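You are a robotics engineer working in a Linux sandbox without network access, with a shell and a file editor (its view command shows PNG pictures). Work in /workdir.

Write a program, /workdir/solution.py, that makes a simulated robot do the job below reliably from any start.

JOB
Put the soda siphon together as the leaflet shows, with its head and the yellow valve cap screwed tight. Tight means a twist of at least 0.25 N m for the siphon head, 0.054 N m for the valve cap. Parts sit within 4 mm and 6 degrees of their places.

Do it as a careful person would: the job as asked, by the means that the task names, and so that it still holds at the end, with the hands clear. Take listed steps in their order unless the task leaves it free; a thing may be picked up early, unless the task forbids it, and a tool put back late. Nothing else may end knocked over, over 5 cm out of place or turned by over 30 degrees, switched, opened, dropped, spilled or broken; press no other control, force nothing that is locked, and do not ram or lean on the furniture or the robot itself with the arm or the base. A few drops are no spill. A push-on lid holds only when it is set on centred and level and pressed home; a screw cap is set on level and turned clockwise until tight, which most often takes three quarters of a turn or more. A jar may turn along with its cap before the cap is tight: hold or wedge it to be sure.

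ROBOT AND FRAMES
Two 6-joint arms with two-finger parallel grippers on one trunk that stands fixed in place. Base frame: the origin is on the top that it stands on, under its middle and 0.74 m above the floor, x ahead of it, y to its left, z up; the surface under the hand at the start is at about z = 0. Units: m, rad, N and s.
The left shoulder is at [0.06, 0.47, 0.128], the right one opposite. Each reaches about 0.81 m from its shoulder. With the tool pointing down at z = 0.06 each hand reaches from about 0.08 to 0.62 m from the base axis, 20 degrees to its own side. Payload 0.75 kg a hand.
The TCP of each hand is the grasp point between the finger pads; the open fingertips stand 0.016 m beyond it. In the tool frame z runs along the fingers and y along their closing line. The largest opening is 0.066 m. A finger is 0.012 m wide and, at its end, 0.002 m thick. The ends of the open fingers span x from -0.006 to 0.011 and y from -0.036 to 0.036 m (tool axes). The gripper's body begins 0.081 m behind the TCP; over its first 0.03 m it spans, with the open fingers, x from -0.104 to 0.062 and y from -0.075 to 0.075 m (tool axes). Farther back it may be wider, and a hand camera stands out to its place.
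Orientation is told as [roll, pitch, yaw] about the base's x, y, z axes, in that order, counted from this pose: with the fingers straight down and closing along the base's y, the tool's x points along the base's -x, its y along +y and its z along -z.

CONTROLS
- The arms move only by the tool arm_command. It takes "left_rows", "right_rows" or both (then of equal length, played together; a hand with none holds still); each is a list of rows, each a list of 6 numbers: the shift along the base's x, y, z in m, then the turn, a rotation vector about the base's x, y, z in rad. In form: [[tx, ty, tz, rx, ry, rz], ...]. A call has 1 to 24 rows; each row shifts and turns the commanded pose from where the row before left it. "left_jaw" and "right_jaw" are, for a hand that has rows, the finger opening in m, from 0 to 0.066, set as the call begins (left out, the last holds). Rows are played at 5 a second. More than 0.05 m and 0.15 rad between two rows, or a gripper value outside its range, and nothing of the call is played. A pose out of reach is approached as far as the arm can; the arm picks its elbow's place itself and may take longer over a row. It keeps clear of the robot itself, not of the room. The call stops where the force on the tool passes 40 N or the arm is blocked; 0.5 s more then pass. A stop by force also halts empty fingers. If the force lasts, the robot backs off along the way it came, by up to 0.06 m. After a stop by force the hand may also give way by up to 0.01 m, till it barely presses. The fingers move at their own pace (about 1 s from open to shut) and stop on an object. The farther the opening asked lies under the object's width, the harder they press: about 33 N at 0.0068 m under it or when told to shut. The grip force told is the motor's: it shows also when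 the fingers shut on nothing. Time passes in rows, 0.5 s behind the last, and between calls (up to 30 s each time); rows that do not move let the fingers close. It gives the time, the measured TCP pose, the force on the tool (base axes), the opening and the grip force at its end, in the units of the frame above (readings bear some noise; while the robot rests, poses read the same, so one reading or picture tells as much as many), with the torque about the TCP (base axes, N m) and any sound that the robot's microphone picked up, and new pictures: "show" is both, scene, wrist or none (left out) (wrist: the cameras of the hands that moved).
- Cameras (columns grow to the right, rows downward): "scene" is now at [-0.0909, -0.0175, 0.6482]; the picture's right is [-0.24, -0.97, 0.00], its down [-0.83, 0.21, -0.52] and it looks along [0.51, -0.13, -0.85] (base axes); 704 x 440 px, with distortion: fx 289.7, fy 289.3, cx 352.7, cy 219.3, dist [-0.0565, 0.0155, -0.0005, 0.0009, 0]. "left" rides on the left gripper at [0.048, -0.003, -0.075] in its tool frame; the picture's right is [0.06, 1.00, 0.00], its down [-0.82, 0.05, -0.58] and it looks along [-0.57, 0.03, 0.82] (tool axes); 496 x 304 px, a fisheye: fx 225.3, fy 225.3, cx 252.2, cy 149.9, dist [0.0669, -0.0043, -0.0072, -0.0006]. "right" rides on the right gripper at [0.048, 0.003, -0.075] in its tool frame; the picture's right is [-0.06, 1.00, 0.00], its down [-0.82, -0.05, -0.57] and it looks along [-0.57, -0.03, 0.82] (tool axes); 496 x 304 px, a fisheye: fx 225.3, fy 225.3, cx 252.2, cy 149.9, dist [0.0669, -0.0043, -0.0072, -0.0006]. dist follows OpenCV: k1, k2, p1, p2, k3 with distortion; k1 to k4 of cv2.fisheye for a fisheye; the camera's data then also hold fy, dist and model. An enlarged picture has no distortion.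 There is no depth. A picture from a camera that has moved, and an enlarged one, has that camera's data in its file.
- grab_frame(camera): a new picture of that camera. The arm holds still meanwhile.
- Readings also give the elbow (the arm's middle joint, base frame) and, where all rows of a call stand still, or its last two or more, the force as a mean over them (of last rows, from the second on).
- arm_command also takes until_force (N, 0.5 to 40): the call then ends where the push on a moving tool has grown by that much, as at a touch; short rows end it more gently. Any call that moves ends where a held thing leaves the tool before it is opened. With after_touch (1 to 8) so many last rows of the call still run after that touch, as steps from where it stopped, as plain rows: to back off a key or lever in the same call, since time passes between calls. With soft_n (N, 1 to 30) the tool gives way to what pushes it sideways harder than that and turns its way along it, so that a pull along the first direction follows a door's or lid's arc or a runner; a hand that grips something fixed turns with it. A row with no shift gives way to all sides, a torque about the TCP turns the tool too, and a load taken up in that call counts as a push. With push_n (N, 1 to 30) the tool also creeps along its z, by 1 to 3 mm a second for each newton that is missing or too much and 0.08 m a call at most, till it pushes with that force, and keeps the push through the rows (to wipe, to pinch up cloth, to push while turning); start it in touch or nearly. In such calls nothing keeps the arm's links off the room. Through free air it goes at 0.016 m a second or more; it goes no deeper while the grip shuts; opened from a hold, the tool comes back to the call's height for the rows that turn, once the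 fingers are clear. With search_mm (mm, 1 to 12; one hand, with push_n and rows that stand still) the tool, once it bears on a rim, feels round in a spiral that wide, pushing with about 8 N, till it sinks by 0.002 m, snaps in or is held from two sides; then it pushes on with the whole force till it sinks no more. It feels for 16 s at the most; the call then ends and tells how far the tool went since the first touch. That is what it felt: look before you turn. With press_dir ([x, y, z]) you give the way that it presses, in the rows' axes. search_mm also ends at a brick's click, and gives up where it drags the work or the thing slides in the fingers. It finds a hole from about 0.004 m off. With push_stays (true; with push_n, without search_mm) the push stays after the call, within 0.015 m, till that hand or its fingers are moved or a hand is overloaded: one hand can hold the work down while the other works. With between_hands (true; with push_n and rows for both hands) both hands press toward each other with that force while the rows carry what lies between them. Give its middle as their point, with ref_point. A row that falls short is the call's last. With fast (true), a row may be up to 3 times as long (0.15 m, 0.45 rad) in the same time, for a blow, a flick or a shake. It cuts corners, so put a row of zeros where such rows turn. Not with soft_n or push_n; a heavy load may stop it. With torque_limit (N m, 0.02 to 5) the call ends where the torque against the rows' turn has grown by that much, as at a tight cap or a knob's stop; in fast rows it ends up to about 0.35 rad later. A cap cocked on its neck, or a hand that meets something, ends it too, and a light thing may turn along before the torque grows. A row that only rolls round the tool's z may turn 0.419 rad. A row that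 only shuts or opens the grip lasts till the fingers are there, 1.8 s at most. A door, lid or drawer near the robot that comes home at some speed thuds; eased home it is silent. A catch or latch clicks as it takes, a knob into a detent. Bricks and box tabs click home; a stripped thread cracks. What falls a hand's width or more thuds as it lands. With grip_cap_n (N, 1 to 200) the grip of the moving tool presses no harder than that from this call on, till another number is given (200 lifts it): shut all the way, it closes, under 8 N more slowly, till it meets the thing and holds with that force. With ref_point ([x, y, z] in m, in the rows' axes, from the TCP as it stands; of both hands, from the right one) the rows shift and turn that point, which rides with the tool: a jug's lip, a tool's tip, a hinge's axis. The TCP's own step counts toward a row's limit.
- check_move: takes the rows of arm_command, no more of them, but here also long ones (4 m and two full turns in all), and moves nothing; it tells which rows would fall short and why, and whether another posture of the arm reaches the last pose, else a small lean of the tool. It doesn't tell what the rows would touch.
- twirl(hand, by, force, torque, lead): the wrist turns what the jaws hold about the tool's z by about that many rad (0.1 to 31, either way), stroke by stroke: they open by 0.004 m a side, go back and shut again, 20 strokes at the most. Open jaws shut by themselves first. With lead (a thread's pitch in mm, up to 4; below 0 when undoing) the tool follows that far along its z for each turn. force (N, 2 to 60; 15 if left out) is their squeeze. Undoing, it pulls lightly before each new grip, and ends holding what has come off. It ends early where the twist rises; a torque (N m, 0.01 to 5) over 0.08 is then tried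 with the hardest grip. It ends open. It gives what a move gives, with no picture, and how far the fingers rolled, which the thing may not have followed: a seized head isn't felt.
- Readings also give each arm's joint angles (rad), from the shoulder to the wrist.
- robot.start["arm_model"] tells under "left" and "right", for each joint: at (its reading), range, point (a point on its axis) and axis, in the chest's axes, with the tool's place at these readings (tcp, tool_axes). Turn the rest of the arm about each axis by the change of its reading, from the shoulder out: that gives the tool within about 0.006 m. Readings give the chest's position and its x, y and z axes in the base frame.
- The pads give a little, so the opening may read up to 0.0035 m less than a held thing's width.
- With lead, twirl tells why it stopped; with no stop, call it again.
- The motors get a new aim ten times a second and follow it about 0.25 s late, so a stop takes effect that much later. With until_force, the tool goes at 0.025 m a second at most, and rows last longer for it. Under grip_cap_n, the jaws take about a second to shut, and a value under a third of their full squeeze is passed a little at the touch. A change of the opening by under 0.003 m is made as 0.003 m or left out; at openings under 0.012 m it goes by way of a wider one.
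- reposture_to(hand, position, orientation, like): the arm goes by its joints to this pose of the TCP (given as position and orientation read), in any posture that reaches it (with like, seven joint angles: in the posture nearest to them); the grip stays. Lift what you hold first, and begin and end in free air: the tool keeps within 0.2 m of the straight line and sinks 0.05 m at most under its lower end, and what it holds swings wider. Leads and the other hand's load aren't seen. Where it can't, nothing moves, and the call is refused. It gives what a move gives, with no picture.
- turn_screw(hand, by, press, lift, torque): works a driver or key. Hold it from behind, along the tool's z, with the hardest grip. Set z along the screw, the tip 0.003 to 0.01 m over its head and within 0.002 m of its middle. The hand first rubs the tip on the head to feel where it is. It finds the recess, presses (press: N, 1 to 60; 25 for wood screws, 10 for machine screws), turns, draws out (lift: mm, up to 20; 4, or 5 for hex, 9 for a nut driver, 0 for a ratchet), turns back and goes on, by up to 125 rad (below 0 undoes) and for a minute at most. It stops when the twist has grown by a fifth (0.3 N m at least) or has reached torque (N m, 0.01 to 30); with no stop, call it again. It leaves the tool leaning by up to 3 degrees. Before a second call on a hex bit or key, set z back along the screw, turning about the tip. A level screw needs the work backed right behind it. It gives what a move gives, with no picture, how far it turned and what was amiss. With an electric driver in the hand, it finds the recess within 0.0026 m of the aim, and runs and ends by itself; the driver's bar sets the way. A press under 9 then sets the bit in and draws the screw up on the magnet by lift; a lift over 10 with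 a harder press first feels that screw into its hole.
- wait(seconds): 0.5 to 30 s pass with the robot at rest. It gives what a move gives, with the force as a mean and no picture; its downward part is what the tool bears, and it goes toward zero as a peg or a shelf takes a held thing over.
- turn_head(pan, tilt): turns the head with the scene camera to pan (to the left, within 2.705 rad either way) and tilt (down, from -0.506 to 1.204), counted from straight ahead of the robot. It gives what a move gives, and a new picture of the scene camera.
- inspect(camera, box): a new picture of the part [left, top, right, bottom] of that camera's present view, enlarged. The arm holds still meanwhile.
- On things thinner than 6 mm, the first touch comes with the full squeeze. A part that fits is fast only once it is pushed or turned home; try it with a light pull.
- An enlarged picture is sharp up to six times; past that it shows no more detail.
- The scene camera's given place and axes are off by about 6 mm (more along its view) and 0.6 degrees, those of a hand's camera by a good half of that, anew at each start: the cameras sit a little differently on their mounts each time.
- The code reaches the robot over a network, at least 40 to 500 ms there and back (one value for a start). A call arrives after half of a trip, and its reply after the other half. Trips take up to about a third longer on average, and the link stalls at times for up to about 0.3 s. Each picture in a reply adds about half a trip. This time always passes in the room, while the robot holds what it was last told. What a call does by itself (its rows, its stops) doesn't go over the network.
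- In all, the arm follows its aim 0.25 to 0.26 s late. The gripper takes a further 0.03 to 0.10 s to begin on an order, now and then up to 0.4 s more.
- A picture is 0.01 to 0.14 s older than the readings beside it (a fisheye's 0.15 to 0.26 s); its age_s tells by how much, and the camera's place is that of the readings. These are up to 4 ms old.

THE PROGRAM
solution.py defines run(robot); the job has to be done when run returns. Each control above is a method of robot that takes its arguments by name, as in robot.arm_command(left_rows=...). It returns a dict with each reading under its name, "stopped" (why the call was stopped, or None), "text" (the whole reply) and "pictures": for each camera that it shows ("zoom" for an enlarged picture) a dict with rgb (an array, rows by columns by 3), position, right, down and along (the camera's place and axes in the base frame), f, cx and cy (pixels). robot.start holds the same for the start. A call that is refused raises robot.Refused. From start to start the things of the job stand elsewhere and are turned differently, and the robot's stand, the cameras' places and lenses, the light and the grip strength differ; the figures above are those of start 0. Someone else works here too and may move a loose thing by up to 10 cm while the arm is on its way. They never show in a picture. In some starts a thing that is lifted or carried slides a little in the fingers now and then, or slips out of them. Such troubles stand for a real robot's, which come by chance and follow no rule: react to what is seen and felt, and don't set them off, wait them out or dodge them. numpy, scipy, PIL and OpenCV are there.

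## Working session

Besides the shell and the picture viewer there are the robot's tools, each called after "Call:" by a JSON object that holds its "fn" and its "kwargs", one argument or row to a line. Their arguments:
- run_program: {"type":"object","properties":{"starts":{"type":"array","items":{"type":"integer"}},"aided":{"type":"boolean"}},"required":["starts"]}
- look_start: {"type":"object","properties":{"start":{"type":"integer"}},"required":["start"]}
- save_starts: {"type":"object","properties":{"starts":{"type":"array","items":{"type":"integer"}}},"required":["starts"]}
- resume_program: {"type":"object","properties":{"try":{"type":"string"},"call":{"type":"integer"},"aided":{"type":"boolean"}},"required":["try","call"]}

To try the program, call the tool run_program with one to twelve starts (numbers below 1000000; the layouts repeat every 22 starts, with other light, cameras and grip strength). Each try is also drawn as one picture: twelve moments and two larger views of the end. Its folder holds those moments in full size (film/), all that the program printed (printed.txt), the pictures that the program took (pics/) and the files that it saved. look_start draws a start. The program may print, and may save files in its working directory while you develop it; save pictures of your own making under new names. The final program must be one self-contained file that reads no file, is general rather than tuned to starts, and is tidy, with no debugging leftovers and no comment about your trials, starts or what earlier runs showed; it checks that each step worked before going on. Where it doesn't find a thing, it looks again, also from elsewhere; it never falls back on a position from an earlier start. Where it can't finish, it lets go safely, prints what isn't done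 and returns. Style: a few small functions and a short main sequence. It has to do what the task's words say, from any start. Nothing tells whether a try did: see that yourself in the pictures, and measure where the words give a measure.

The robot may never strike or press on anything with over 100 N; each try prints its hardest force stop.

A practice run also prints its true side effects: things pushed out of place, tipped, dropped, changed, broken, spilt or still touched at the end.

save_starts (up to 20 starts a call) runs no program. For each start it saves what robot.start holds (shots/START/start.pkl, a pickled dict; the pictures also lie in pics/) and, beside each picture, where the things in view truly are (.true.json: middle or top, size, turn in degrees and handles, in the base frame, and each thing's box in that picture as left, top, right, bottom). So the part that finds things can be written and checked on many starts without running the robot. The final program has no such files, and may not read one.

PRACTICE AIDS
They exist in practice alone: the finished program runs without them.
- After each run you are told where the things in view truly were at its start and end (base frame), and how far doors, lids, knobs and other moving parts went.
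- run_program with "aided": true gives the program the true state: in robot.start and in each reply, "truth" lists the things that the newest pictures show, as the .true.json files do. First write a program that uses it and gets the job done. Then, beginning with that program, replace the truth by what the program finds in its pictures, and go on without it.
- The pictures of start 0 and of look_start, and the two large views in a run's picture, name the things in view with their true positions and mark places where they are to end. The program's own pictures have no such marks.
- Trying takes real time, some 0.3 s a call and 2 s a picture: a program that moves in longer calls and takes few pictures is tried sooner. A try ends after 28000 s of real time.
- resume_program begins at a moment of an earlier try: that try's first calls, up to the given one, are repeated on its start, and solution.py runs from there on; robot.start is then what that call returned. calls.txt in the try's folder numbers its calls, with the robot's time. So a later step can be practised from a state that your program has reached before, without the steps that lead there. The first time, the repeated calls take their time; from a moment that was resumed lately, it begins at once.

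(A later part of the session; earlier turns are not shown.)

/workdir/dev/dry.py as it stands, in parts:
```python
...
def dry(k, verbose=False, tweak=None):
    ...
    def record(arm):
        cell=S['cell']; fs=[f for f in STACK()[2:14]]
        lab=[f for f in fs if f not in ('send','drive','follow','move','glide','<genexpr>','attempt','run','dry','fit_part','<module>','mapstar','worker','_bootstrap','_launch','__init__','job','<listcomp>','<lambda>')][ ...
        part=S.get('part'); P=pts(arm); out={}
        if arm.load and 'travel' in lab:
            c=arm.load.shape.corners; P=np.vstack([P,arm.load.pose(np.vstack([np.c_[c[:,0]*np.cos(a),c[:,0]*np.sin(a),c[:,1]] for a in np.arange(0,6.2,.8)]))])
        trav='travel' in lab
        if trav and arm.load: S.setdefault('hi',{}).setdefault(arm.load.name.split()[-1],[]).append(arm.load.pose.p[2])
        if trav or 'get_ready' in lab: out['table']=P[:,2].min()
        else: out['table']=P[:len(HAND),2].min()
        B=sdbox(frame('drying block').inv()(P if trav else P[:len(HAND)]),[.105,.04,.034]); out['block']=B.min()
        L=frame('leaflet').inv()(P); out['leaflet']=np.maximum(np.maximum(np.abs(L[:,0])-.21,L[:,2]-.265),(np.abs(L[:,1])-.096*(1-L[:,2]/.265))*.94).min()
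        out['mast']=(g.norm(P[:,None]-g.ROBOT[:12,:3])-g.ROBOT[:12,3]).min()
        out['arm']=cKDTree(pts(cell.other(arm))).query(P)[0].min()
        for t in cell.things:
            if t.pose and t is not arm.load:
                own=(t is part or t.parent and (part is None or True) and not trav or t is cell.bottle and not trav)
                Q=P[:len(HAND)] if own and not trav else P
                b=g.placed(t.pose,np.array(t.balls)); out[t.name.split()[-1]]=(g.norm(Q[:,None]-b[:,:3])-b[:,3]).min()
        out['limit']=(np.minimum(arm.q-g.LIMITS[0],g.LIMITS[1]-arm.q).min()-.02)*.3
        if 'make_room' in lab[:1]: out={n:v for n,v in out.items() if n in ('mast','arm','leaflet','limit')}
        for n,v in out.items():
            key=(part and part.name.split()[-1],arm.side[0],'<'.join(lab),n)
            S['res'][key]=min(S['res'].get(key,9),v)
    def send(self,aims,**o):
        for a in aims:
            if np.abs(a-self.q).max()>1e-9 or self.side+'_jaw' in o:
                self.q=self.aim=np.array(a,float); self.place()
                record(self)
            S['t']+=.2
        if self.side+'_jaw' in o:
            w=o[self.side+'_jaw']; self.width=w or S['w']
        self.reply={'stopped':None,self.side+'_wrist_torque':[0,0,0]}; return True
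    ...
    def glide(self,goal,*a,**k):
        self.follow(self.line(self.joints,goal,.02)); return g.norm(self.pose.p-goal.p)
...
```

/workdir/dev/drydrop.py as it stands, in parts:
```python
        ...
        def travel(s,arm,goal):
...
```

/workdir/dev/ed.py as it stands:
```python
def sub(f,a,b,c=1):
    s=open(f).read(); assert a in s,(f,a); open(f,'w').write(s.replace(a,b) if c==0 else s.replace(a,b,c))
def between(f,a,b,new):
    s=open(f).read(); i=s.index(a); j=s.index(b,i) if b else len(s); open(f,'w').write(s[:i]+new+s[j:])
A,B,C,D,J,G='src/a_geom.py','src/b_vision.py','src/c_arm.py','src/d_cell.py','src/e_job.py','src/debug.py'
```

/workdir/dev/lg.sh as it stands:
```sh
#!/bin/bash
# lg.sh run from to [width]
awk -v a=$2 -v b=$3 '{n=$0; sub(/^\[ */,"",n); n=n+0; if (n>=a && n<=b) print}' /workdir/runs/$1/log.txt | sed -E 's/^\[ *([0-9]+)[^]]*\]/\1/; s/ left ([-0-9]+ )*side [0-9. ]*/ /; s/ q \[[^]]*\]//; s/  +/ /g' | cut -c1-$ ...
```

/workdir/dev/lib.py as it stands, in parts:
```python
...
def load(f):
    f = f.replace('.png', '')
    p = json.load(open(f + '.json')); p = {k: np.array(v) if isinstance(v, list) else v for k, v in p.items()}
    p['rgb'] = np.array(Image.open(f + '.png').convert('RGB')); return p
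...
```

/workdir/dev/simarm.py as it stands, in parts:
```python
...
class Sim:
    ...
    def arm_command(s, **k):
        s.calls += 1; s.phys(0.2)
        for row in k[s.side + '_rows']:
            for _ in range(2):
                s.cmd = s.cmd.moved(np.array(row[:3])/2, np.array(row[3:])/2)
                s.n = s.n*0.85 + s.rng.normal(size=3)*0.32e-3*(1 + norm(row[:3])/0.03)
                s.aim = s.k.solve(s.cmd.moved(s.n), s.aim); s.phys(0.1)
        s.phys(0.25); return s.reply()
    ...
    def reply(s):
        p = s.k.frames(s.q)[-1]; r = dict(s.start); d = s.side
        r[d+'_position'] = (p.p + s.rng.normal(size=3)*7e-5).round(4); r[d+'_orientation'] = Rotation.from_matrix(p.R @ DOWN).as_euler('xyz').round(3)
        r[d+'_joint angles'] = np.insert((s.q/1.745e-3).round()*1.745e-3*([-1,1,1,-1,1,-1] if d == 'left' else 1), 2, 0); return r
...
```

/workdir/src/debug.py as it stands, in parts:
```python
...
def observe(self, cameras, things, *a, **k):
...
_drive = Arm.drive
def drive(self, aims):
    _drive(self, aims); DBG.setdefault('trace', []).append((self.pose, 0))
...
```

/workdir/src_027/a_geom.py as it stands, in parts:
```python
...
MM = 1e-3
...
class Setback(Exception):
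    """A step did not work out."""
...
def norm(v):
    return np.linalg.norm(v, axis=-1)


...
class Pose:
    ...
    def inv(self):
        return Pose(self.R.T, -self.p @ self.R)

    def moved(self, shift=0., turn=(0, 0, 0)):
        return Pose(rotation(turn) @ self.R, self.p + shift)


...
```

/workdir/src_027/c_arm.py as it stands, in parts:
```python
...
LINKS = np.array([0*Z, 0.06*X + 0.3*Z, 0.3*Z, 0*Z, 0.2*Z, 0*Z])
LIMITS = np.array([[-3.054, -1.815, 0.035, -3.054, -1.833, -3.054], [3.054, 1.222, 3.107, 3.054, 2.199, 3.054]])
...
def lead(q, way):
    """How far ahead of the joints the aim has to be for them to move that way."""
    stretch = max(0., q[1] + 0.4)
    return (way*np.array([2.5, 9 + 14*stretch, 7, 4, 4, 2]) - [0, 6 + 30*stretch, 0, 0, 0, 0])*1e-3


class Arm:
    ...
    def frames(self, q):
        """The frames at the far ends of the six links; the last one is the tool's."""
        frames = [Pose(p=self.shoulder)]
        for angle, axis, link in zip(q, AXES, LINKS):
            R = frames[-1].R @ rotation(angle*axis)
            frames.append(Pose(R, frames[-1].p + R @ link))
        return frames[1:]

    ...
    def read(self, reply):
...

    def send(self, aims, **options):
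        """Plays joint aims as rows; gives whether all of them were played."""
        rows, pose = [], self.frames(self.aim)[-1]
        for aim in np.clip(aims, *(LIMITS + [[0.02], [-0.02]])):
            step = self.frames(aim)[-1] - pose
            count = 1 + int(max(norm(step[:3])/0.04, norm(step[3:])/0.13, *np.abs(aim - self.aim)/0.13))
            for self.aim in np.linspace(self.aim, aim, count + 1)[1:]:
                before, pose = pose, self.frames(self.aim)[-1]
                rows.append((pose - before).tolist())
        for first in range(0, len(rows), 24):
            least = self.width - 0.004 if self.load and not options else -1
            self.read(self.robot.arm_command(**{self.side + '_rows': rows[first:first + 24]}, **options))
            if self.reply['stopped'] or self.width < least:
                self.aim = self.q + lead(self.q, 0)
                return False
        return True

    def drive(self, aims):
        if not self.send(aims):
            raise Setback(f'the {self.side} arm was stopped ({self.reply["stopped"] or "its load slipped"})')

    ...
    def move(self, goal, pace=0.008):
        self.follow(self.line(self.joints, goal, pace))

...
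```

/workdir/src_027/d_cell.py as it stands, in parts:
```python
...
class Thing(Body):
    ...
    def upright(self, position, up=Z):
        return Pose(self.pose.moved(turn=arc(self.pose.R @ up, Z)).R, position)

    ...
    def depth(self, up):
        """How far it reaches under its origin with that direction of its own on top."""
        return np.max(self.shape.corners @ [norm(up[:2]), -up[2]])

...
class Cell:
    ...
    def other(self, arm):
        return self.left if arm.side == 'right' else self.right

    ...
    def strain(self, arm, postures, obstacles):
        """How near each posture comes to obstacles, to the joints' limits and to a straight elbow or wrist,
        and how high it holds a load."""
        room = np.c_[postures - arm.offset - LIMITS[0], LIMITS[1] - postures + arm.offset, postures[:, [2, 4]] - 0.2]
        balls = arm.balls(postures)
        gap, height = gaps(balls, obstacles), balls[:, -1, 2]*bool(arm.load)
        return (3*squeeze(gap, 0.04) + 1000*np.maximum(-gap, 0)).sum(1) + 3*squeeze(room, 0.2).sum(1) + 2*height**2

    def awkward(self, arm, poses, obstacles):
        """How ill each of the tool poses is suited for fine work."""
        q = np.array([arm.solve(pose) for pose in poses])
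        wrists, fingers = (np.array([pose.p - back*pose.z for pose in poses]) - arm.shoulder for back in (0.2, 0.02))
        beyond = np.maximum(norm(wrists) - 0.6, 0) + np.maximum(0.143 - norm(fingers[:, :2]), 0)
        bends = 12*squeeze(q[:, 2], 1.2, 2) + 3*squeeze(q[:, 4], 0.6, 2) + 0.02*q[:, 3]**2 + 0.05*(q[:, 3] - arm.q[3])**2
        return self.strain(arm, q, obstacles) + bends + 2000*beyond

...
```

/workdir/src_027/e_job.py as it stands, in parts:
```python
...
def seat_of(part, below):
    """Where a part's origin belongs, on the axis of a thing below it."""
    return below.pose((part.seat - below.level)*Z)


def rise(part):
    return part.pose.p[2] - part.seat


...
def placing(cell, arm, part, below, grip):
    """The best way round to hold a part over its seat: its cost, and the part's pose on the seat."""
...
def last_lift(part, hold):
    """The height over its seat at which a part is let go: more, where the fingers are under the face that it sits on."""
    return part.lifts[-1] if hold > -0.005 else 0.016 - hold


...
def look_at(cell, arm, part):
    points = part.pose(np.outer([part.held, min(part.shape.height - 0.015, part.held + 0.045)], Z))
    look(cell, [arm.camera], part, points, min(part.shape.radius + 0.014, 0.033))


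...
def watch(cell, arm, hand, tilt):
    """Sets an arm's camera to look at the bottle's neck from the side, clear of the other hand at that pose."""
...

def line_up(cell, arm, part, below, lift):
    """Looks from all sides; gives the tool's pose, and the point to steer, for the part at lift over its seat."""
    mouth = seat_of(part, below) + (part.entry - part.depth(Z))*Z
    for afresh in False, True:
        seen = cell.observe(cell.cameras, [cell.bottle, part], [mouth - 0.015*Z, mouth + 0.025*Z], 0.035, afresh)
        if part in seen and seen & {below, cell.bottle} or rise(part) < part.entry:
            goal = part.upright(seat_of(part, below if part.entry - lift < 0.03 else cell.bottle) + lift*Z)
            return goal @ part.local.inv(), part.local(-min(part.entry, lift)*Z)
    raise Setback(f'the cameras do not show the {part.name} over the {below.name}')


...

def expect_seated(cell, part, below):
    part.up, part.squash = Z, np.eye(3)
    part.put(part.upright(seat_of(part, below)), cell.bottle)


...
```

```bash
cd /workdir; dev/lg.sh 027_start300 615 640 240 | grep -v '!!'; cat > /tmp/e6.py <<'EOF'
exec(open('/workdir/dev/ed.py').read())
between(J,"def line_up(","def expect_seated(",'''def look_around(cell, part, below):
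    """Looks from all sides at a held part and at where it is to go in."""
    mouth = seat_of(part, below) + (part.entry - part.depth(Z))*Z
    for afresh in False, True:
        seen = cell.observe(cell.cameras, [cell.bottle, part], [mouth - 0.015*Z, mouth + 0.025*Z], 0.035, afresh)
        if part in seen and seen & {below, cell.bottle} or rise(part) < part.entry:
            return
    raise Setback(f'the cameras do not show the {part.name} over the {below.name}')


def lined_up(cell, part, below, lift):
    """The tool's pose for a held part at lift over its seat."""
    return part.upright(seat_of(part, below if part.entry - lift < 0.03 else cell.bottle) + lift*Z) @ part.local.inv()


def set_on(cell, arm, part, below):
    """Carries the held part to the bottle and lowers it into its place, watched by the other hand's camera."""
    grip, last = part.local.inv(), last_lift(part, part.held)
    seat = placing(cell, arm, part, below, grip)[1]
    cell.travel(arm, seat.moved((part.entry + (0.016 if part.pitch else 0.03))*Z) @ grip)
    watch(cell, cell.other(arm), seat @ grip, -1.9 if part.pitch else 0.7)
    look_at(cell, arm, part)
    look_around(cell, part, below)
    arm.move(lined_up(cell, part, below, part.entry + 0.012))
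    look_around(cell, part, below)
    for lift in (part.entry + 0.006, *part.lifts[:-1], last, last, last):
        step = (3 if part.entry - lift < 0.02 or part.pitch else 6)*MM
        arm.glide(lined_up(cell, part, below, lift), part.local(-min(part.entry, lift)*Z), step, 3*MM + step)
        look_around(cell, part, below)
        if rise(part) < min(last + 0.007, part.entry - 0.0015):
            return
    raise Setback(f'the {part.name} does not go down into its place')


''')
between(C,"    def send(","    def drive(",'''    def send(self, aims, **options):
        """Plays joint aims as rows; gives whether all of them were played."""
        poses = [self.frames(self.aim)[-1]]
        for aim in np.clip(aims, *(LIMITS + [[0.02], [-0.02]])):
            step = self.frames(aim)[-1] - poses[-1]
            count = 1 + int(max(norm(step[:3])/0.04, norm(step[3:])/0.13, *np.abs(aim - self.aim)/0.13))
            poses += [self.frames(q)[-1] for q in np.linspace(self.aim, aim, count + 1)[1:]]
            self.aim = aim
        while rows := [(after - before).tolist() for before, after in zip(poses, poses[1:25])]:
            least, poses = self.width - 0.004 if self.load and not options else -1, poses[24:]
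            self.read(self.robot.arm_command(**{self.side + '_rows': rows}, **options))
            astray = poses[1:] and norm(self.frames(self.q)[-1].p - poses[0].p) > 0.035
            if self.reply['stopped'] or self.width < least or astray:
                self.aim = self.q + lead(self.q, 0)
                return False
        return True

''')
sub(C,'''self.reply["stopped"] or "its load slipped"''','''self.reply["stopped"] or "it fell short or its load slipped"''')
sub(D,'''        """How near each posture comes to obstacles, to the joints' limits and to a straight elbow or wrist,
        and how high it holds a load."""
        room = np.c_[postures - arm.offset - LIMITS[0], LIMITS[1] - postures + arm.offset, postures[:, [2, 4]] - 0.2]
''','''        """How near each posture comes to obstacles, to the joints' limits, to a straight elbow or wrist and to
        a wrist over the waist, and how high it holds a load."""
        upper, fore = postures[:, 1], postures[:, 1] + postures[:, 2]
        out = LINKS[1, 0]*np.cos(upper) + LINKS[1, 2]*np.sin(upper) + LINKS[2, 2]*np.sin(fore)
        room = np.c_[postures - arm.offset - LIMITS[0], LIMITS[1] - postures + arm.offset, postures[:, [2, 4]] - 0.2, 3*(out - 0.06)]
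''')
sub(D,"np.maximum(0.143 - norm","np.maximum(0.147 - norm")
sub('dev/dry.py',"        out['limit']=","        out['waist']=g.norm((arm.frames(arm.q)[2].p-arm.shoulder)[:2])-.06\n        out['limit']=")
EOF
python3 /tmp/e6.py; grep -n "line_up" src/*.py dev/dry*.py; cat dev/drydrop.py | head -70
```

```text
617 right move by [ 5. -280. -203.] to [ 128. -345. 98.] err [ 0.1 0. -0.3] [-0.1 -0.1 0.1] w 0.051
619 see r.cap 100/82 d2.0/16 | [ 4. -279.7 9. ] tilt [ 0. -0.] off[ 0.1 -0.2 -0.1 1. -1.4 -0.3]
626 right glide by [ 1.5 -0. -47.1] err [-0.1 -0.3 0.7] [-0.2 0. 0.2] F [-1.1, -2.1, 1.2] w 0.051
628 see r.cap 100/100 d0.9/8 | [ 4.3 -279.8 9. ] tilt [ 0. -0.] off[ 0.1 -0.2 -0.1 1.1 -1.4 -0.3]
635 right glide by [ 0.5 -0.1 -30.7] err [-1.5 -3.9 22.3] [-0.5 0.2 -0.1] F [1.5, 0.8, -6.3] w 0.051
635 SETBACK the hand does not get to the valve cap
639 right move by [ 92. -102. 287.] to [ 220. -450. 330.] err [ 0.8 1.6 10.6] [-0.5 -0.3 0.1] w 0.051
"""Dry runs with a part dropped to a random place: python3 dev/drydrop.py part(1-5) seeds..."""
import sys; sys.path.insert(0,'/workdir/dev')
import dry, numpy as np, time
from multiprocessing import Pool
np.set_printoptions(precision=2,suppress=True,linewidth=200)
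dry.LIM=-.001
FIX={1000:(13,(.074,.056),np.arctan2(.47,.88)),1001:(4,(.072,-.32),np.pi/2)}
def job(a):
    n,seed=a; out=[]; rng=np.random.default_rng(seed*7+n); k=FIX[seed][0] if seed in FIX else int(rng.integers(22))
    def tweak(G,T,S):
        Pose,Cell,Z,norm,rot=G['Pose'],G['Cell'],G['Z'],G['norm'],G['Rotation']
        G['say']=lambda s: out.append(s.split()[1] if s[:3]!='bot' else s)
        G['STEPS']=slice(n-1,n); true={}
        def settle(t,R,xy):
            twins=[*t.twins(True),*t.twins(False)][::1]; twins=[w for w in twins if w.sunk==-1 and not (t.name=='riser tube' and abs(w.up[2])>.1)]
            f=(lambda w: abs(w.up[2]-R[2,2])) if t.shape.round else (lambda w: norm(w.up-R[2]))
            w=min(twins,key=f); up=w.up if not t.shape.round else np.r_[G['unit'](R[2,:2])*norm(w.up[:2]),w.up[2]]
            err=np.degrees(norm(G['arc'](R@up,Z))); R=G['rotation'](G['arc'](R@up,Z))@R
            true[t.name]=(Pose(R,[*xy,w.level]),up,w.level); return err
        _loc=Cell.locate
        def locate(s,cam,t):
            if t.name not in true: return _loc(s,cam,t)
            t.pose,t.up,t.level=true[t.name]; t.sunk=-1.; return True
        Cell.locate=locate
        _travel=Cell.travel
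        def travel(s,arm,goal):
            t=arm.load
            if t and t.name not in true:
                cl=s.clutter([t])
                while 1:
                    tilt,roll=t.falls[0 if t.name=='riser tube' or rng.random()<.5 else rng.integers(len(t.falls))]
                    spin=rng.uniform(0,6.28); xy=np.array([rng.normal(.2,.11),rng.normal(.1 if n<4 else -.15,.17)])
                    if seed in FIX: xy,spin=np.array(FIX[seed][1]),FIX[seed][2]; tilt,roll=t.falls[0]
                    R=rot.from_euler('ZYZ',[spin,*np.radians([tilt,roll])]).as_matrix(); xy=xy-R[:2,2]*np.mean(t.balls,0)[2]*1e-3
                    settle(t,R,xy)
                    if seed in FIX or xy[0]>-.06 and G['gaps'](G['placed'](true[t.name][0],t.balls),cl).min()>-.002: break
                out.append(f"DROP {tilt},{roll} at {xy} spin {np.degrees(spin):.0f} gap {G['gaps'](G['placed'](true[t.name][0],t.balls),cl).min()*1e3:.0f}")
                arm.width=0; raise G['Setback']('dropped')
            _travel(s,arm,goal)
        Cell.travel=travel
        _let=G['let_go']
        def let_go(arm,t,d):
            if not t.pose:
                P=arm.pose@S['local']; e=settle(t,P.R,P.p[:2]); out.append(f"PUT {P.p} tilt {np.degrees(np.arccos(P.R[2,2])):.0f} off {e:.0f}")
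            _let(arm,t,d)
        G['let_go']=let_go
        _put=G['put_down']
        def put_down(cell,arm): S['local']=arm.load.local; _put(cell,arm)
        G['put_down']=put_down
        G['shows_on_bottle']=lambda cell,t: t.name not in true or S.get('on')
        _set=G['set_on']
        def set_on(*a): _set(*a); S['on']=1
        G['set_on']=set_on
        _sv=G['survey']
        def survey(cell,part,below):
            if not cell.bottle.pose:
                _sv(cell,part,below)
                for t in cell.things[1:n]: t.pose=Pose(np.eye(3),cell.bottle.pose.p+t.seat*Z); t.sunk=-1.; t.level=t.seat; t.fitted=True; t.put(t.pose,cell.bottle)
            else: _sv(cell,part,below)
        G['survey']=survey
    try: s=dry.dry(k,tweak=tweak)
    except Exception:
        import traceback; s=traceback.format_exc()[-700:]
    s=s.replace("Setback: ","").replace("'dropped.', ","").replace(' has to be taken anew.','').replace("'the ","'")
    return f'#{seed} '+', '.join(out[1:13])+'\n   '+s[:600]
if __name__=='__main__':
    with Pool(2) as p:
        for s in p.imap(job,[(int(n),int(a)) for n in sys.argv[1] for a in sys.argv[2:]]): print(s,flush=True)
```

```bash
cd /workdir; wc -l src/*.py; cat build.sh
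```

```text
  179 src/a_geom.py
  221 src/b_vision.py
  210 src/c_arm.py
  384 src/d_cell.py
  159 src/debug.py
  475 src/e_job.py
    3 src/t1.py
   20 src/t2.py
   18 src/t3.py
 1669 total
#!/bin/bash
# build.sh main-part [debug...] -> solution.py
cd /workdir; cat src/a_geom.py src/b_vision.py src/c_arm.py src/d_cell.py "$@" > solution.py; python3 -m py_compile solution.py && wc -l solution.py
```

```bash
cd /workdir; cat src/a_geom.py
```

```text
"""Puts a soda siphon together: neck sleeve, sealing ring, riser tube, siphon head, valve cap.

The left hand stacks the three loose parts into the bottle and then holds its neck, while the right hand screws on
the head and the cap. Every pose comes from fitting the outline of a part to the edges in enlarged pictures.
"""
from collections import namedtuple
from copy import copy
from itertools import product

import cv2
import numpy as np
from scipy.linalg import block_diag
from scipy.spatial import ConvexHull
from scipy.spatial.distance import cdist
from scipy.spatial.transform import Rotation

X, Y, Z = np.eye(3)
DOWN = np.diag([-1., 1., -1.])
MM = 1e-3
RAY = np.r_[0.6:12:0.7, 12:60:1.5, 60:250:3]*MM


class Setback(Exception):
    """A step did not work out."""


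# ---------------------------------------------------------------- geometry

def norm(v):
    return np.linalg.norm(v, axis=-1)


def unit(v):
    return v/np.maximum(norm(v), 1e-12)[..., None]


def rotation(vector):
    return cv2.Rodrigues(np.array(vector, float))[0]


def arc(a, b):
    """The shortest turn, as a rotation vector, from direction a to direction b."""
    return unit(np.cross(a, b))*np.arctan2(norm(np.cross(a, b)), a @ b)


def spread(shift, turn):
    return np.diag(np.r_[np.ones(3)*shift, np.ones(3)*turn]**2)


class Pose:
    """A rigid placement: rotation matrix R and position p."""

    def __init__(self, R=np.eye(3), p=np.zeros(3)):
        self.R, self.p, self.z = np.array(R, float), np.array(p, float), np.array(R, float)[:, 2]

    def __call__(self, points):
        return np.asarray(points) @ self.R.T + self.p

    def __matmul__(self, other):
        return Pose(self.R @ other.R, self(other.p))

    def __sub__(self, other):
        return np.r_[self.p - other.p, Rotation.from_matrix(self.R @ other.R.T).as_rotvec()]

    def inv(self):
        return Pose(self.R.T, -self.p @ self.R)

    def moved(self, shift=0., turn=(0, 0, 0)):
        return Pose(rotation(turn) @ self.R, self.p + shift)


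def tool_axes(azimuth, tilt):
    """The tool pointing down, raised by tilt toward that azimuth."""
    return rotation(azimuth*Z) @ rotation(-tilt*Y) @ DOWN


class Shape:
    """A turned outline of (radius, height, marks), in mm, and the bars that stand out from it. A bar is the solid
    around some rods (start, end, radius); a rod without a radius is a mere edge.

    Mark c: a circle shows at that corner. Mark o: it shows only where the surface turns away from the eye.
    Mark s: the stretch that follows shows in silhouette."""

    def __init__(self, outline=(), bars=()):
        self.rods = [(np.multiply(start, MM), np.multiply(end, MM), radius*MM) for bar in bars for start, end, radius in bar]
        self.solids = [Hull([end + (radius - 0.15)*rotation(turn*unit(np.subtract(*ends))) @ Y for *ends, radius in bar
                             for end in ends for turn in np.arange(8)*np.pi/4]) for bar in bars if bar[0][2]]
        self.corners = np.array([corner[:2] for corner in outline]).reshape(-1, 2)*MM
        self.marks = [corner[2:] and corner[2] for corner in outline]
        self.radius, self.height = self.corners.max(0, initial=0)
        self.round, self.section = not bars, np.zeros((2500, 250), np.uint8)
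        if outline:
            cv2.fillPoly(self.section, [np.int32((self.corners + [0, 0.25])*5e3*16)], 1, shift=4)
            self.section = cv2.erode(self.section, np.ones((3, 3)))

    def hides(self, points, eye):
        """Which of the points lie behind the shape, seen from eye."""
        ways, far = unit(eye - points), norm(eye - points)
        hidden = np.any([far < 0, *(solid.hides(points, eye) for solid in self.solids)], axis=0)
        nearest = -(points*ways)[:, :2].sum(1)/np.maximum(norm(ways[:, :2])**2, 1e-9)
        near = np.flatnonzero(norm((points + ways*np.clip(nearest, 0, far)[:, None])[:, :2]) < self.radius)
        x, y, z = (points[near, None] + ways[near, None]*np.minimum(RAY, far[near, None])[..., None]).T
        cells = np.int32(np.clip([(z + 0.25)*5e3 + .5, np.hypot(x, y)*5e3 + .5], 0, [[[2499]], [[249]]]))
        hidden[near] |= self.section[cells[0], cells[1]].any(0)
        return hidden

    def contour(self, eye, gap):
        """Points, about gap apart, and tangents of the edges that show from eye."""
        bearing, far = np.arctan2(eye[1], eye[0]), np.hypot(eye[0], eye[1])
        points, tangents = [], []
        lines = [[start, end] + side*unit(np.cross(end - start, eye - start)) for start, end, radius in self.rods
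                 for side in {radius, -radius}]
        for (r0, z0), (r, z), (r2, z2), marks in zip(self.corners, self.corners[1:], self.corners[2:], self.marks[1:]):
            if 'c' in marks or 'o' in marks:
                a = np.linspace(0, 2*np.pi, int(np.clip(2*np.pi*r/gap, 12, 200)), endpoint=False) + bearing
                out, up = far*np.cos(a - bearing) - r, eye[2] - z
                a = a[((z - z0)*out - (r - r0)*up > 0) != ((z2 - z)*out - (r2 - r)*up > 0)] if 'o' in marks else a
                points.append(np.c_[r*np.cos(a), r*np.sin(a), z + 0*a])
                tangents.append(np.c_[-np.sin(a), np.cos(a), 0*a])
            if 's' in marks and abs(cosine := (r - (r2 - r)*(z - eye[2])/(z2 - z))/far) < 0.98:
                for a in bearing + np.arccos(cosine)*np.array([-1, 1]):
                    lines.append(np.array([[r*np.cos(a), r*np.sin(a), z], [r2*np.cos(a), r2*np.sin(a), z2]]))
        for start, end in lines:
            n = int(np.clip(norm(np.cross(unit(eye - start), end - start))/gap, 1, 120))
            points.append(start + np.outer((np.arange(n) + .5)/n, end - start))
            tangents.append(np.tile(unit(end - start), (n, 1)))
        return np.vstack(points), np.vstack(tangents)


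class Hull:
    """The convex solid around points given in mm; it only hides things."""

    def __init__(self, points):
        self.faces = ConvexHull(np.array(points)*MM).equations

    def hides(self, points, eye):
        start, end = (np.atleast_2d(p) @ self.faces[:, :3].T + self.faces[:, 3] for p in (points, eye))
        crossing = start/(start - end + 1e-15)
        enters, leaves = np.where(start > end, crossing, 0).max(1), np.where(start > end, 1, crossing).min(1)
        return np.maximum(enters, 0) < np.minimum(leaves, 1)


class Body:
    """A shape at a pose. What lies under the height `sunk` of its frame is out of sight; `squash` deforms it."""

    sunk, squash, bystanders, mates, whole = -1., np.eye(3), (), (), False

    def __init__(self, shape, pose):
        self.shape, self.pose = shape, pose

    def at(self, pose):
        twin = copy(self)
        twin.pose = pose
        return twin

    def amid(self, bystanders, mates):
        """A twin that these bodies may hide; the mates go along wherever it is tried."""
        twin = copy(self)
        twin.bystanders, twin.mates = bystanders, [mate.at(self.pose.inv() @ mate.pose) for mate in mates]
        return twin

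    def is_built_in(self):
        return False

    def contour(self, eye, gap):
        """Its contour; as a whole, along with those of the mates that it is built together with."""
        bodies = self.at(Pose()), *(mate for mate in self.mates if self.whole and mate.is_built_in())
        contours = [(body.pose, *body.shape.contour(body.pose.inv()(eye), gap)) for body in bodies]
        return np.hstack([(pose(points), tangents @ pose.R.T) for pose, points, tangents in contours])

    def blockers(self):
        return [self, *self.bystanders, *(mate.at(self.pose @ mate.pose) for mate in self.mates)]

    def play(self, shift, lean, spin):
        """The covariance of its pose. A round body's spin does not show, so that is held fast."""
        covariance, axis = spread(shift, lean), np.r_[0, 0, 0, self.pose.z]
        return covariance + ((1e-3 if self.shape.round else spin)**2 - lean**2)*np.outer(axis, axis)
```

```bash
cd /workdir; cat src/b_vision.py
```

```text
# ---------------------------------------------------------------- fitting outlines to pictures

Match = namedtuple('Match', 'view body points pixels normals weights score', defaults=[0.])
NO_MATCH = Match(None, None, (), (), (), ())
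SURE, LIKELY = 0.5, 0.4  # the least scores for a thing that is searched for, and for one that is expected
TABLE = np.arange(-0.08, 0.6, 0.003), np.arange(-0.55, 0.55, 0.003)


class View:
    """An enlarged picture, taken by the camera `eye`."""

    def __init__(self, picture, eye):
        self.eye, self.rgb, self.f = eye, picture['rgb'], picture['f']
        self.middle = np.array([picture['cx'], picture['cy']])
        smooth = cv2.GaussianBlur(np.float32(self.rgb), (0, 0), 1.0)
        self.slopes = cv2.Sobel(smooth, -1, 1, 0)/8, cv2.Sobel(smooth, -1, 0, 1)/8
        self.noise = max(0.12, 0.8*np.median(norm(self.slopes[0])))
        self.maps = {shrink: [self.edge_map(angle, shrink) for angle in np.arange(12)*np.pi/12] for shrink in (2, 4)}

    def distinct(self, gx, gy, nx, ny):
        """The slope across a line with the normal (nx, ny), and how clearly (0 to 1) it makes an edge."""
        across = norm(gx*nx + gy*ny)
        excess = np.maximum(across - 2*norm(gy*nx - gx*ny) - self.noise, 0)
        return across, excess/(excess + 3*self.noise)

    def edge_map(self, angle, shrink):
        """How much each pixel of the shrunk picture stands out as an edge with its normal at that angle."""
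        half = [cv2.resize(slope, None, fx=.5, fy=.5, interpolation=cv2.INTER_AREA) for slope in self.slopes]
        clear = self.distinct(*half, np.float32(np.cos(angle)), np.float32(np.sin(angle)))[1]
        clear = cv2.resize(clear, None, fx=2/shrink, fy=2/shrink, interpolation=cv2.INTER_AREA)
        clear = cv2.GaussianBlur(cv2.dilate(clear, np.ones((3, 3)))/2 + clear/2, (0, 0), 0.8)
        return clear - 0.6*cv2.blur(clear, (13, 13))

    def project(self, points):
        local = self.eye.pose.inv()(points)
        return local[..., :2]/np.maximum(local[..., 2:], MM)*self.f + self.middle

    def scale(self, body):
        """The size of a pixel where the body's axis passes the middle of the picture."""
        ray = self.eye.pose.R @ unit(np.r_[np.array(self.rgb.shape[1::-1])/2 - self.middle, self.f])
        axis = body.pose(np.outer(np.linspace(0, body.shape.height, 9), Z)) - self.eye.pose.p
        return max(axis[np.argmax(unit(axis) @ ray)] @ self.eye.pose.z, 0.03)/self.f

    def outline(self, body, margin=4, gap=5):
        """The visible contour points of a body: in its own frame, in pixels, and their normals in the picture."""
        eye = self.eye.pose.p
        points, tangents = body.contour(body.pose.inv()(eye), 0.7*gap*self.scale(body))
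        pixels = self.project(body.pose(points @ body.squash))
        normals = unit(self.project(body.pose((points + 1e-5*tangents) @ body.squash)) - pixels)[:, ::-1]*[1, -1]
        inside = np.all((pixels > margin) & (pixels < np.array(self.rgb.shape[1::-1]) - 1 - margin), axis=1)
        shown = np.flatnonzero(inside & (points[:, 2] >= body.sunk))
        for blocker in body.blockers():
            shown = shown[~blocker.shape.hides((blocker.pose.inv() @ body.pose)(points[shown]), blocker.pose.inv()(eye))]
        shown = shown[np.unique(pixels[shown]//gap @ [1, 1000], return_index=True)[1]]
        return points[shown] @ body.squash, pixels[shown], normals[shown]

    def rates(self, points, normals, pivot):
        """How fast the pixels of points move along their normals as the points shift, and turn about the pivot."""
        local = self.eye.pose.inv()(points)
        rate = np.c_[normals, -(normals*local[:, :2]).sum(1)/local[:, 2]]*self.f/local[:, 2:] @ self.eye.pose.R.T
        return np.c_[rate, np.cross(points - pivot, rate)]

    def match(self, body, reach):
        """Pairs each visible contour point with the likeliest edge within reach (pixels) along its normal."""
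        points, pixels, normals = self.outline(body)
        if not len(points):
            return NO_MATCH
        offsets, rows = np.arange(-reach - .5, reach + .6, .5), np.arange(len(points))
        sideways = np.arange(-3, 3.1, 1.5)[:, None]*(normals[:, ::-1]*[-1, 1])[:, None, None]
        at = np.float32(pixels[:, None, None] + offsets[:, None, None]*normals[:, None, None] + sideways)
        slopes = [cv2.remap(slope, at.reshape(len(at), -1, 2), None, cv2.INTER_LINEAR).reshape(len(at), -1, 5, 3).mean(2)
                  for slope in self.slopes]
        across, clear = self.distinct(*slopes, normals[:, :1, None], normals[:, 1:, None])
        a, b, c = across[:, :-2], across[:, 1:-1], across[:, 2:]
        clear = clear[:, 1:-1]*((b >= a) & (b > c))
        best = np.argmax(clear*np.exp(-(offsets[1:-1]/reach)**2), axis=1)
        fine = np.clip((a - c)[rows, best]/np.minimum(2*(a - 2*b + c)[rows, best], -1e-6), -1, 1)
        found = pixels + (offsets[1:-1][best] + fine/2)[:, None]*normals
        return Match(self, body, points, found, normals, clear[rows, best])


def misfit(match):
    return ((match.pixels - match.view.project(match.body.pose(match.points)))*match.normals).sum(1)


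def adjust(matches, mover, expected, covariance, slack=np.inf):
    """Moves the body or the camera of some matches from around its expected pose till they agree."""
    for _ in range(2):
        normal = np.linalg.inv(covariance)
        pull = normal @ (expected - mover.pose)
        for match in matches:
            error = misfit(match)
            rates = match.view.rates(match.body.pose(match.points), match.normals, mover.pose.p)*(1 if mover is match.body else -1)
            weighted = rates.T*match.weights/(1 + (error/slack)**2)**2/6
            normal, pull = normal + weighted @ rates, pull + weighted @ error
        mover.pose = mover.pose.moved(*np.split(np.linalg.solve(normal, pull), 2))


def fit(view, body, expected, doubt, lean):
    """Draws the body onto the nearest edges and scores that match.

    The score is the share of the contour that lies on an edge, averaged with the share for the way it is least held.
    Marks are lost for a short contour, the more so in a wide search, and for lying far from the expected pose."""
    grain = max(1, 0.22*MM/view.scale(body))
    for reach in np.round(grain*np.array([6, 4, 3, 2, 2])):
        if (match := view.match(body, reach)) is NO_MATCH:
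            return match
        adjust([match], body, expected, body.play(doubt, lean, 2*lean), 0.35*reach)
    hits = (np.abs(misfit(match)) < 1.2*grain) & (match.weights > 0.2)
    rates = view.rates(body.pose(match.points), match.normals, body.pose.p)
    floor = np.linalg.inv(spread(MM, 0.02))*20
    least = np.linalg.eigvals(np.linalg.solve(rates.T @ rates + floor, rates.T*hits @ rates + floor)).real.min()
    away = norm((body.pose(match.points) - expected(match.points)).mean(0))/doubt
    score = (least + hits.mean())/2*min(hits.sum()/(30 + 1500*doubt), 1) - 0.08*away**2
    return match._replace(weights=match.weights*hits, score=score)


def slide(view, pixels, normals, reach, shrink):
    """The shift, of up to reach pixels, at which contour points meet the most edges, and a score for it."""
    k = int(min(reach, 400)/shrink) + 1
    score = np.zeros((2*k + 1, 2*k + 1), np.float32)
    directions = np.int32(np.round(np.arctan2(normals[:, 1], normals[:, 0])*12/np.pi)) % 12
    for (u, v), direction in zip((np.int32((pixels + 0.5)//shrink) - k).tolist(), directions):
        patch = view.maps[shrink][direction][max(v, 0):max(v + 2*k + 1, 0), max(u, 0):max(u + 2*k + 1, 0)]
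        score[max(-v, 0):, max(-u, 0):][:patch.shape[0], :patch.shape[1]] += patch
    v, u = np.unravel_index(score.argmax(), score.shape)
    return np.array([u - k, v - k])*shrink, score.max()/max(len(pixels), 20)


def scatter(view, body, doubt, lean, count, shrink):
    """Tries that many depths and leans of a body, each slid across the view; gives scores and poses, best first."""
    reach = doubt/view.scale(body)
    points, _, normals = view.outline(body, margin=-reach/3, gap=12)
    if len(points) < 8:
        return []
    middle, trials = body.pose(points.mean(0)), []
    for sample in (0.5 + np.outer(np.arange(count), [0.8567, 0.7339, 0.6287, 0.5386])) % 1*2 - 1:
        place = middle + doubt*sample[0]*unit(middle - view.eye.pose.p)
        pose = Pose(rotation(body.pose.R @ (sample[1:]*[1, 1, 0 if body.shape.round else 2])*lean), place) @ body.pose.moved(-middle)
        shift, score = slide(view, view.project(pose(points)), normals, reach, shrink)
        start, end = (unit(np.r_[view.project(place) + s - view.middle, view.f]) @ view.eye.pose.R.T for s in (0, shift))
        trials.append((score, pose.moved((end - start)*norm(place - view.eye.pose.p))))
    return sorted(trials, key=lambda trial: -trial[0])


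def better(*matches):
    return max(matches, key=lambda match: match.score)


def marked(match, height, radius):
    """The match, with no higher a score than its contour earns around the mark at that height."""
    weights = [weight for point, weight in zip(match.points, match.weights) if norm(point - height*Z) < 2*radius]
    return match._replace(score=min(match.score, np.count_nonzero(weights)/max(len(weights), 20)))


def polish(view, body, pose, doubt, lean):
    """Fits the body from the best of some poses close around that one, and again for as long as that gains."""
    best, gain = NO_MATCH, 1.
    while gain > 0.03 and best.score < 0.8 and (near := scatter(view, body.at(pose), doubt/5 + MM, lean/2.5, 40, 2)):
        match = fit(view, body.at(near[0][1]), body.pose, doubt, lean)
        best, gain, pose = better(best, match), match.score - best.score, match.body and match.body.pose
    return best


def search(view, body, doubt, lean):
    """The best match for the body up to doubt (m) and lean (rad) from where it is expected."""
    best, tried, apart, guide = NO_MATCH, [], np.repeat([0.3*doubt, 0.6*lean], 3), copy(body)
    guide.whole = body.is_built_in()
    trials = [pose for _, pose in scatter(view, guide, doubt, lean, int(8000*doubt) + 10, 4 if doubt > 6*MM else 2)]
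    for pose in [*trials[:1], body.pose, *trials[1:30]]:
        if len(tried) < 7 and best.score < 0.75 and all(norm((pose - other)/apart) > 1 for other in tried):
            tried.append(pose)
            best = better(best, polish(view, body, pose, doubt, lean))
    return best


class Camera:
    """One of the robot's cameras, at its best known pose; its parent is the arm that it rides on."""

    def __init__(self, robot, name, picture, parent=None):
        self.robot, self.name, self.lens, self.parent = robot, name, picture, parent
        axes = np.transpose([picture['right'], picture['down'], picture['along']])
        self.pose = Pose(Rotation.from_matrix(axes).as_matrix(), picture['position'])

    def pixels(self, points):
        local, lens = self.pose.inv()(points), self.lens
        angle = np.arctan2(norm(local[:, :2]), local[:, 2])
        radius = angle if lens['model'] == 'fisheye' else np.tan(np.minimum(angle, 1.2))
        radius = radius*(1 + lens['dist'][0]*radius**2 + lens['dist'][1]*radius**4)
        return unit(local[:, :2])*radius[:, None]*lens['f'] + [lens['cx'], lens['cy']]

    def zoom(self, points, radius):
        """An enlarged view of the balls of that radius around those of the points that are in sight, or None."""
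        size, pixels = np.array(self.lens['rgb'].shape[1::-1]), self.pixels(points)
        reach = radius*self.lens['f']/norm(points - self.pose.p)[:, None]
        shown = np.all((pixels > -reach/3) & (pixels < size + reach/3), axis=1)
        if not shown.any():
            return None
        box = np.clip([(pixels - reach)[shown].min(0), (pixels + reach)[shown].max(0)], 0, size)
        return View(self.robot.inspect(camera=self.name, box=np.int32(box).ravel().tolist())['pictures']['zoom'], self)

    def screened(self, point, screens):
        """Whether the line of sight to a point passes through one of the screens (balls)."""
        ray, ways = point - self.pose.p, screens[:, :3] - self.pose.p
        return np.any(norm(ways - np.outer(np.clip(ways @ ray/(ray @ ray), 0, 1), ray)) < screens[:, 3])

    def patches(self, tint, height, radius):
        """Places at that height where a patch of that size has most of the tint, best first.

        The tint weighs the logarithms of red, green and blue."""
        rgb = self.robot.grab_frame(camera=self.name)['pictures'][self.name]['rgb']
        places, cells = np.stack(np.meshgrid(*TABLE, [height]), axis=-1)[:, :, 0], radius/0.003
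        pixels = np.float32(self.pixels(places.reshape(-1, 3))).reshape(len(places), -1, 2)
        plan = cv2.remap(np.log(rgb + 12.) @ tint, pixels, None, cv2.INTER_LINEAR, None, cv2.BORDER_REPLICATE)
        plan = cv2.morphologyEx(plan, cv2.MORPH_TOPHAT, np.ones((int(2.6*cells),)*2))
        rise = cv2.GaussianBlur(plan, (0, 0), 0.7*cells) - cv2.GaussianBlur(plan, (0, 0), 2*cells)
        rise *= np.where((places[..., 0] > 0.25 - height/2) & (places[..., 1] < -0.04), 0.5, 1)  # the leaflet's pictures
        peaks = (rise == cv2.dilate(rise, np.ones((11, 11)))) & (rise > 0.005)
        return places[peaks][np.argsort(-rise[peaks])]
```

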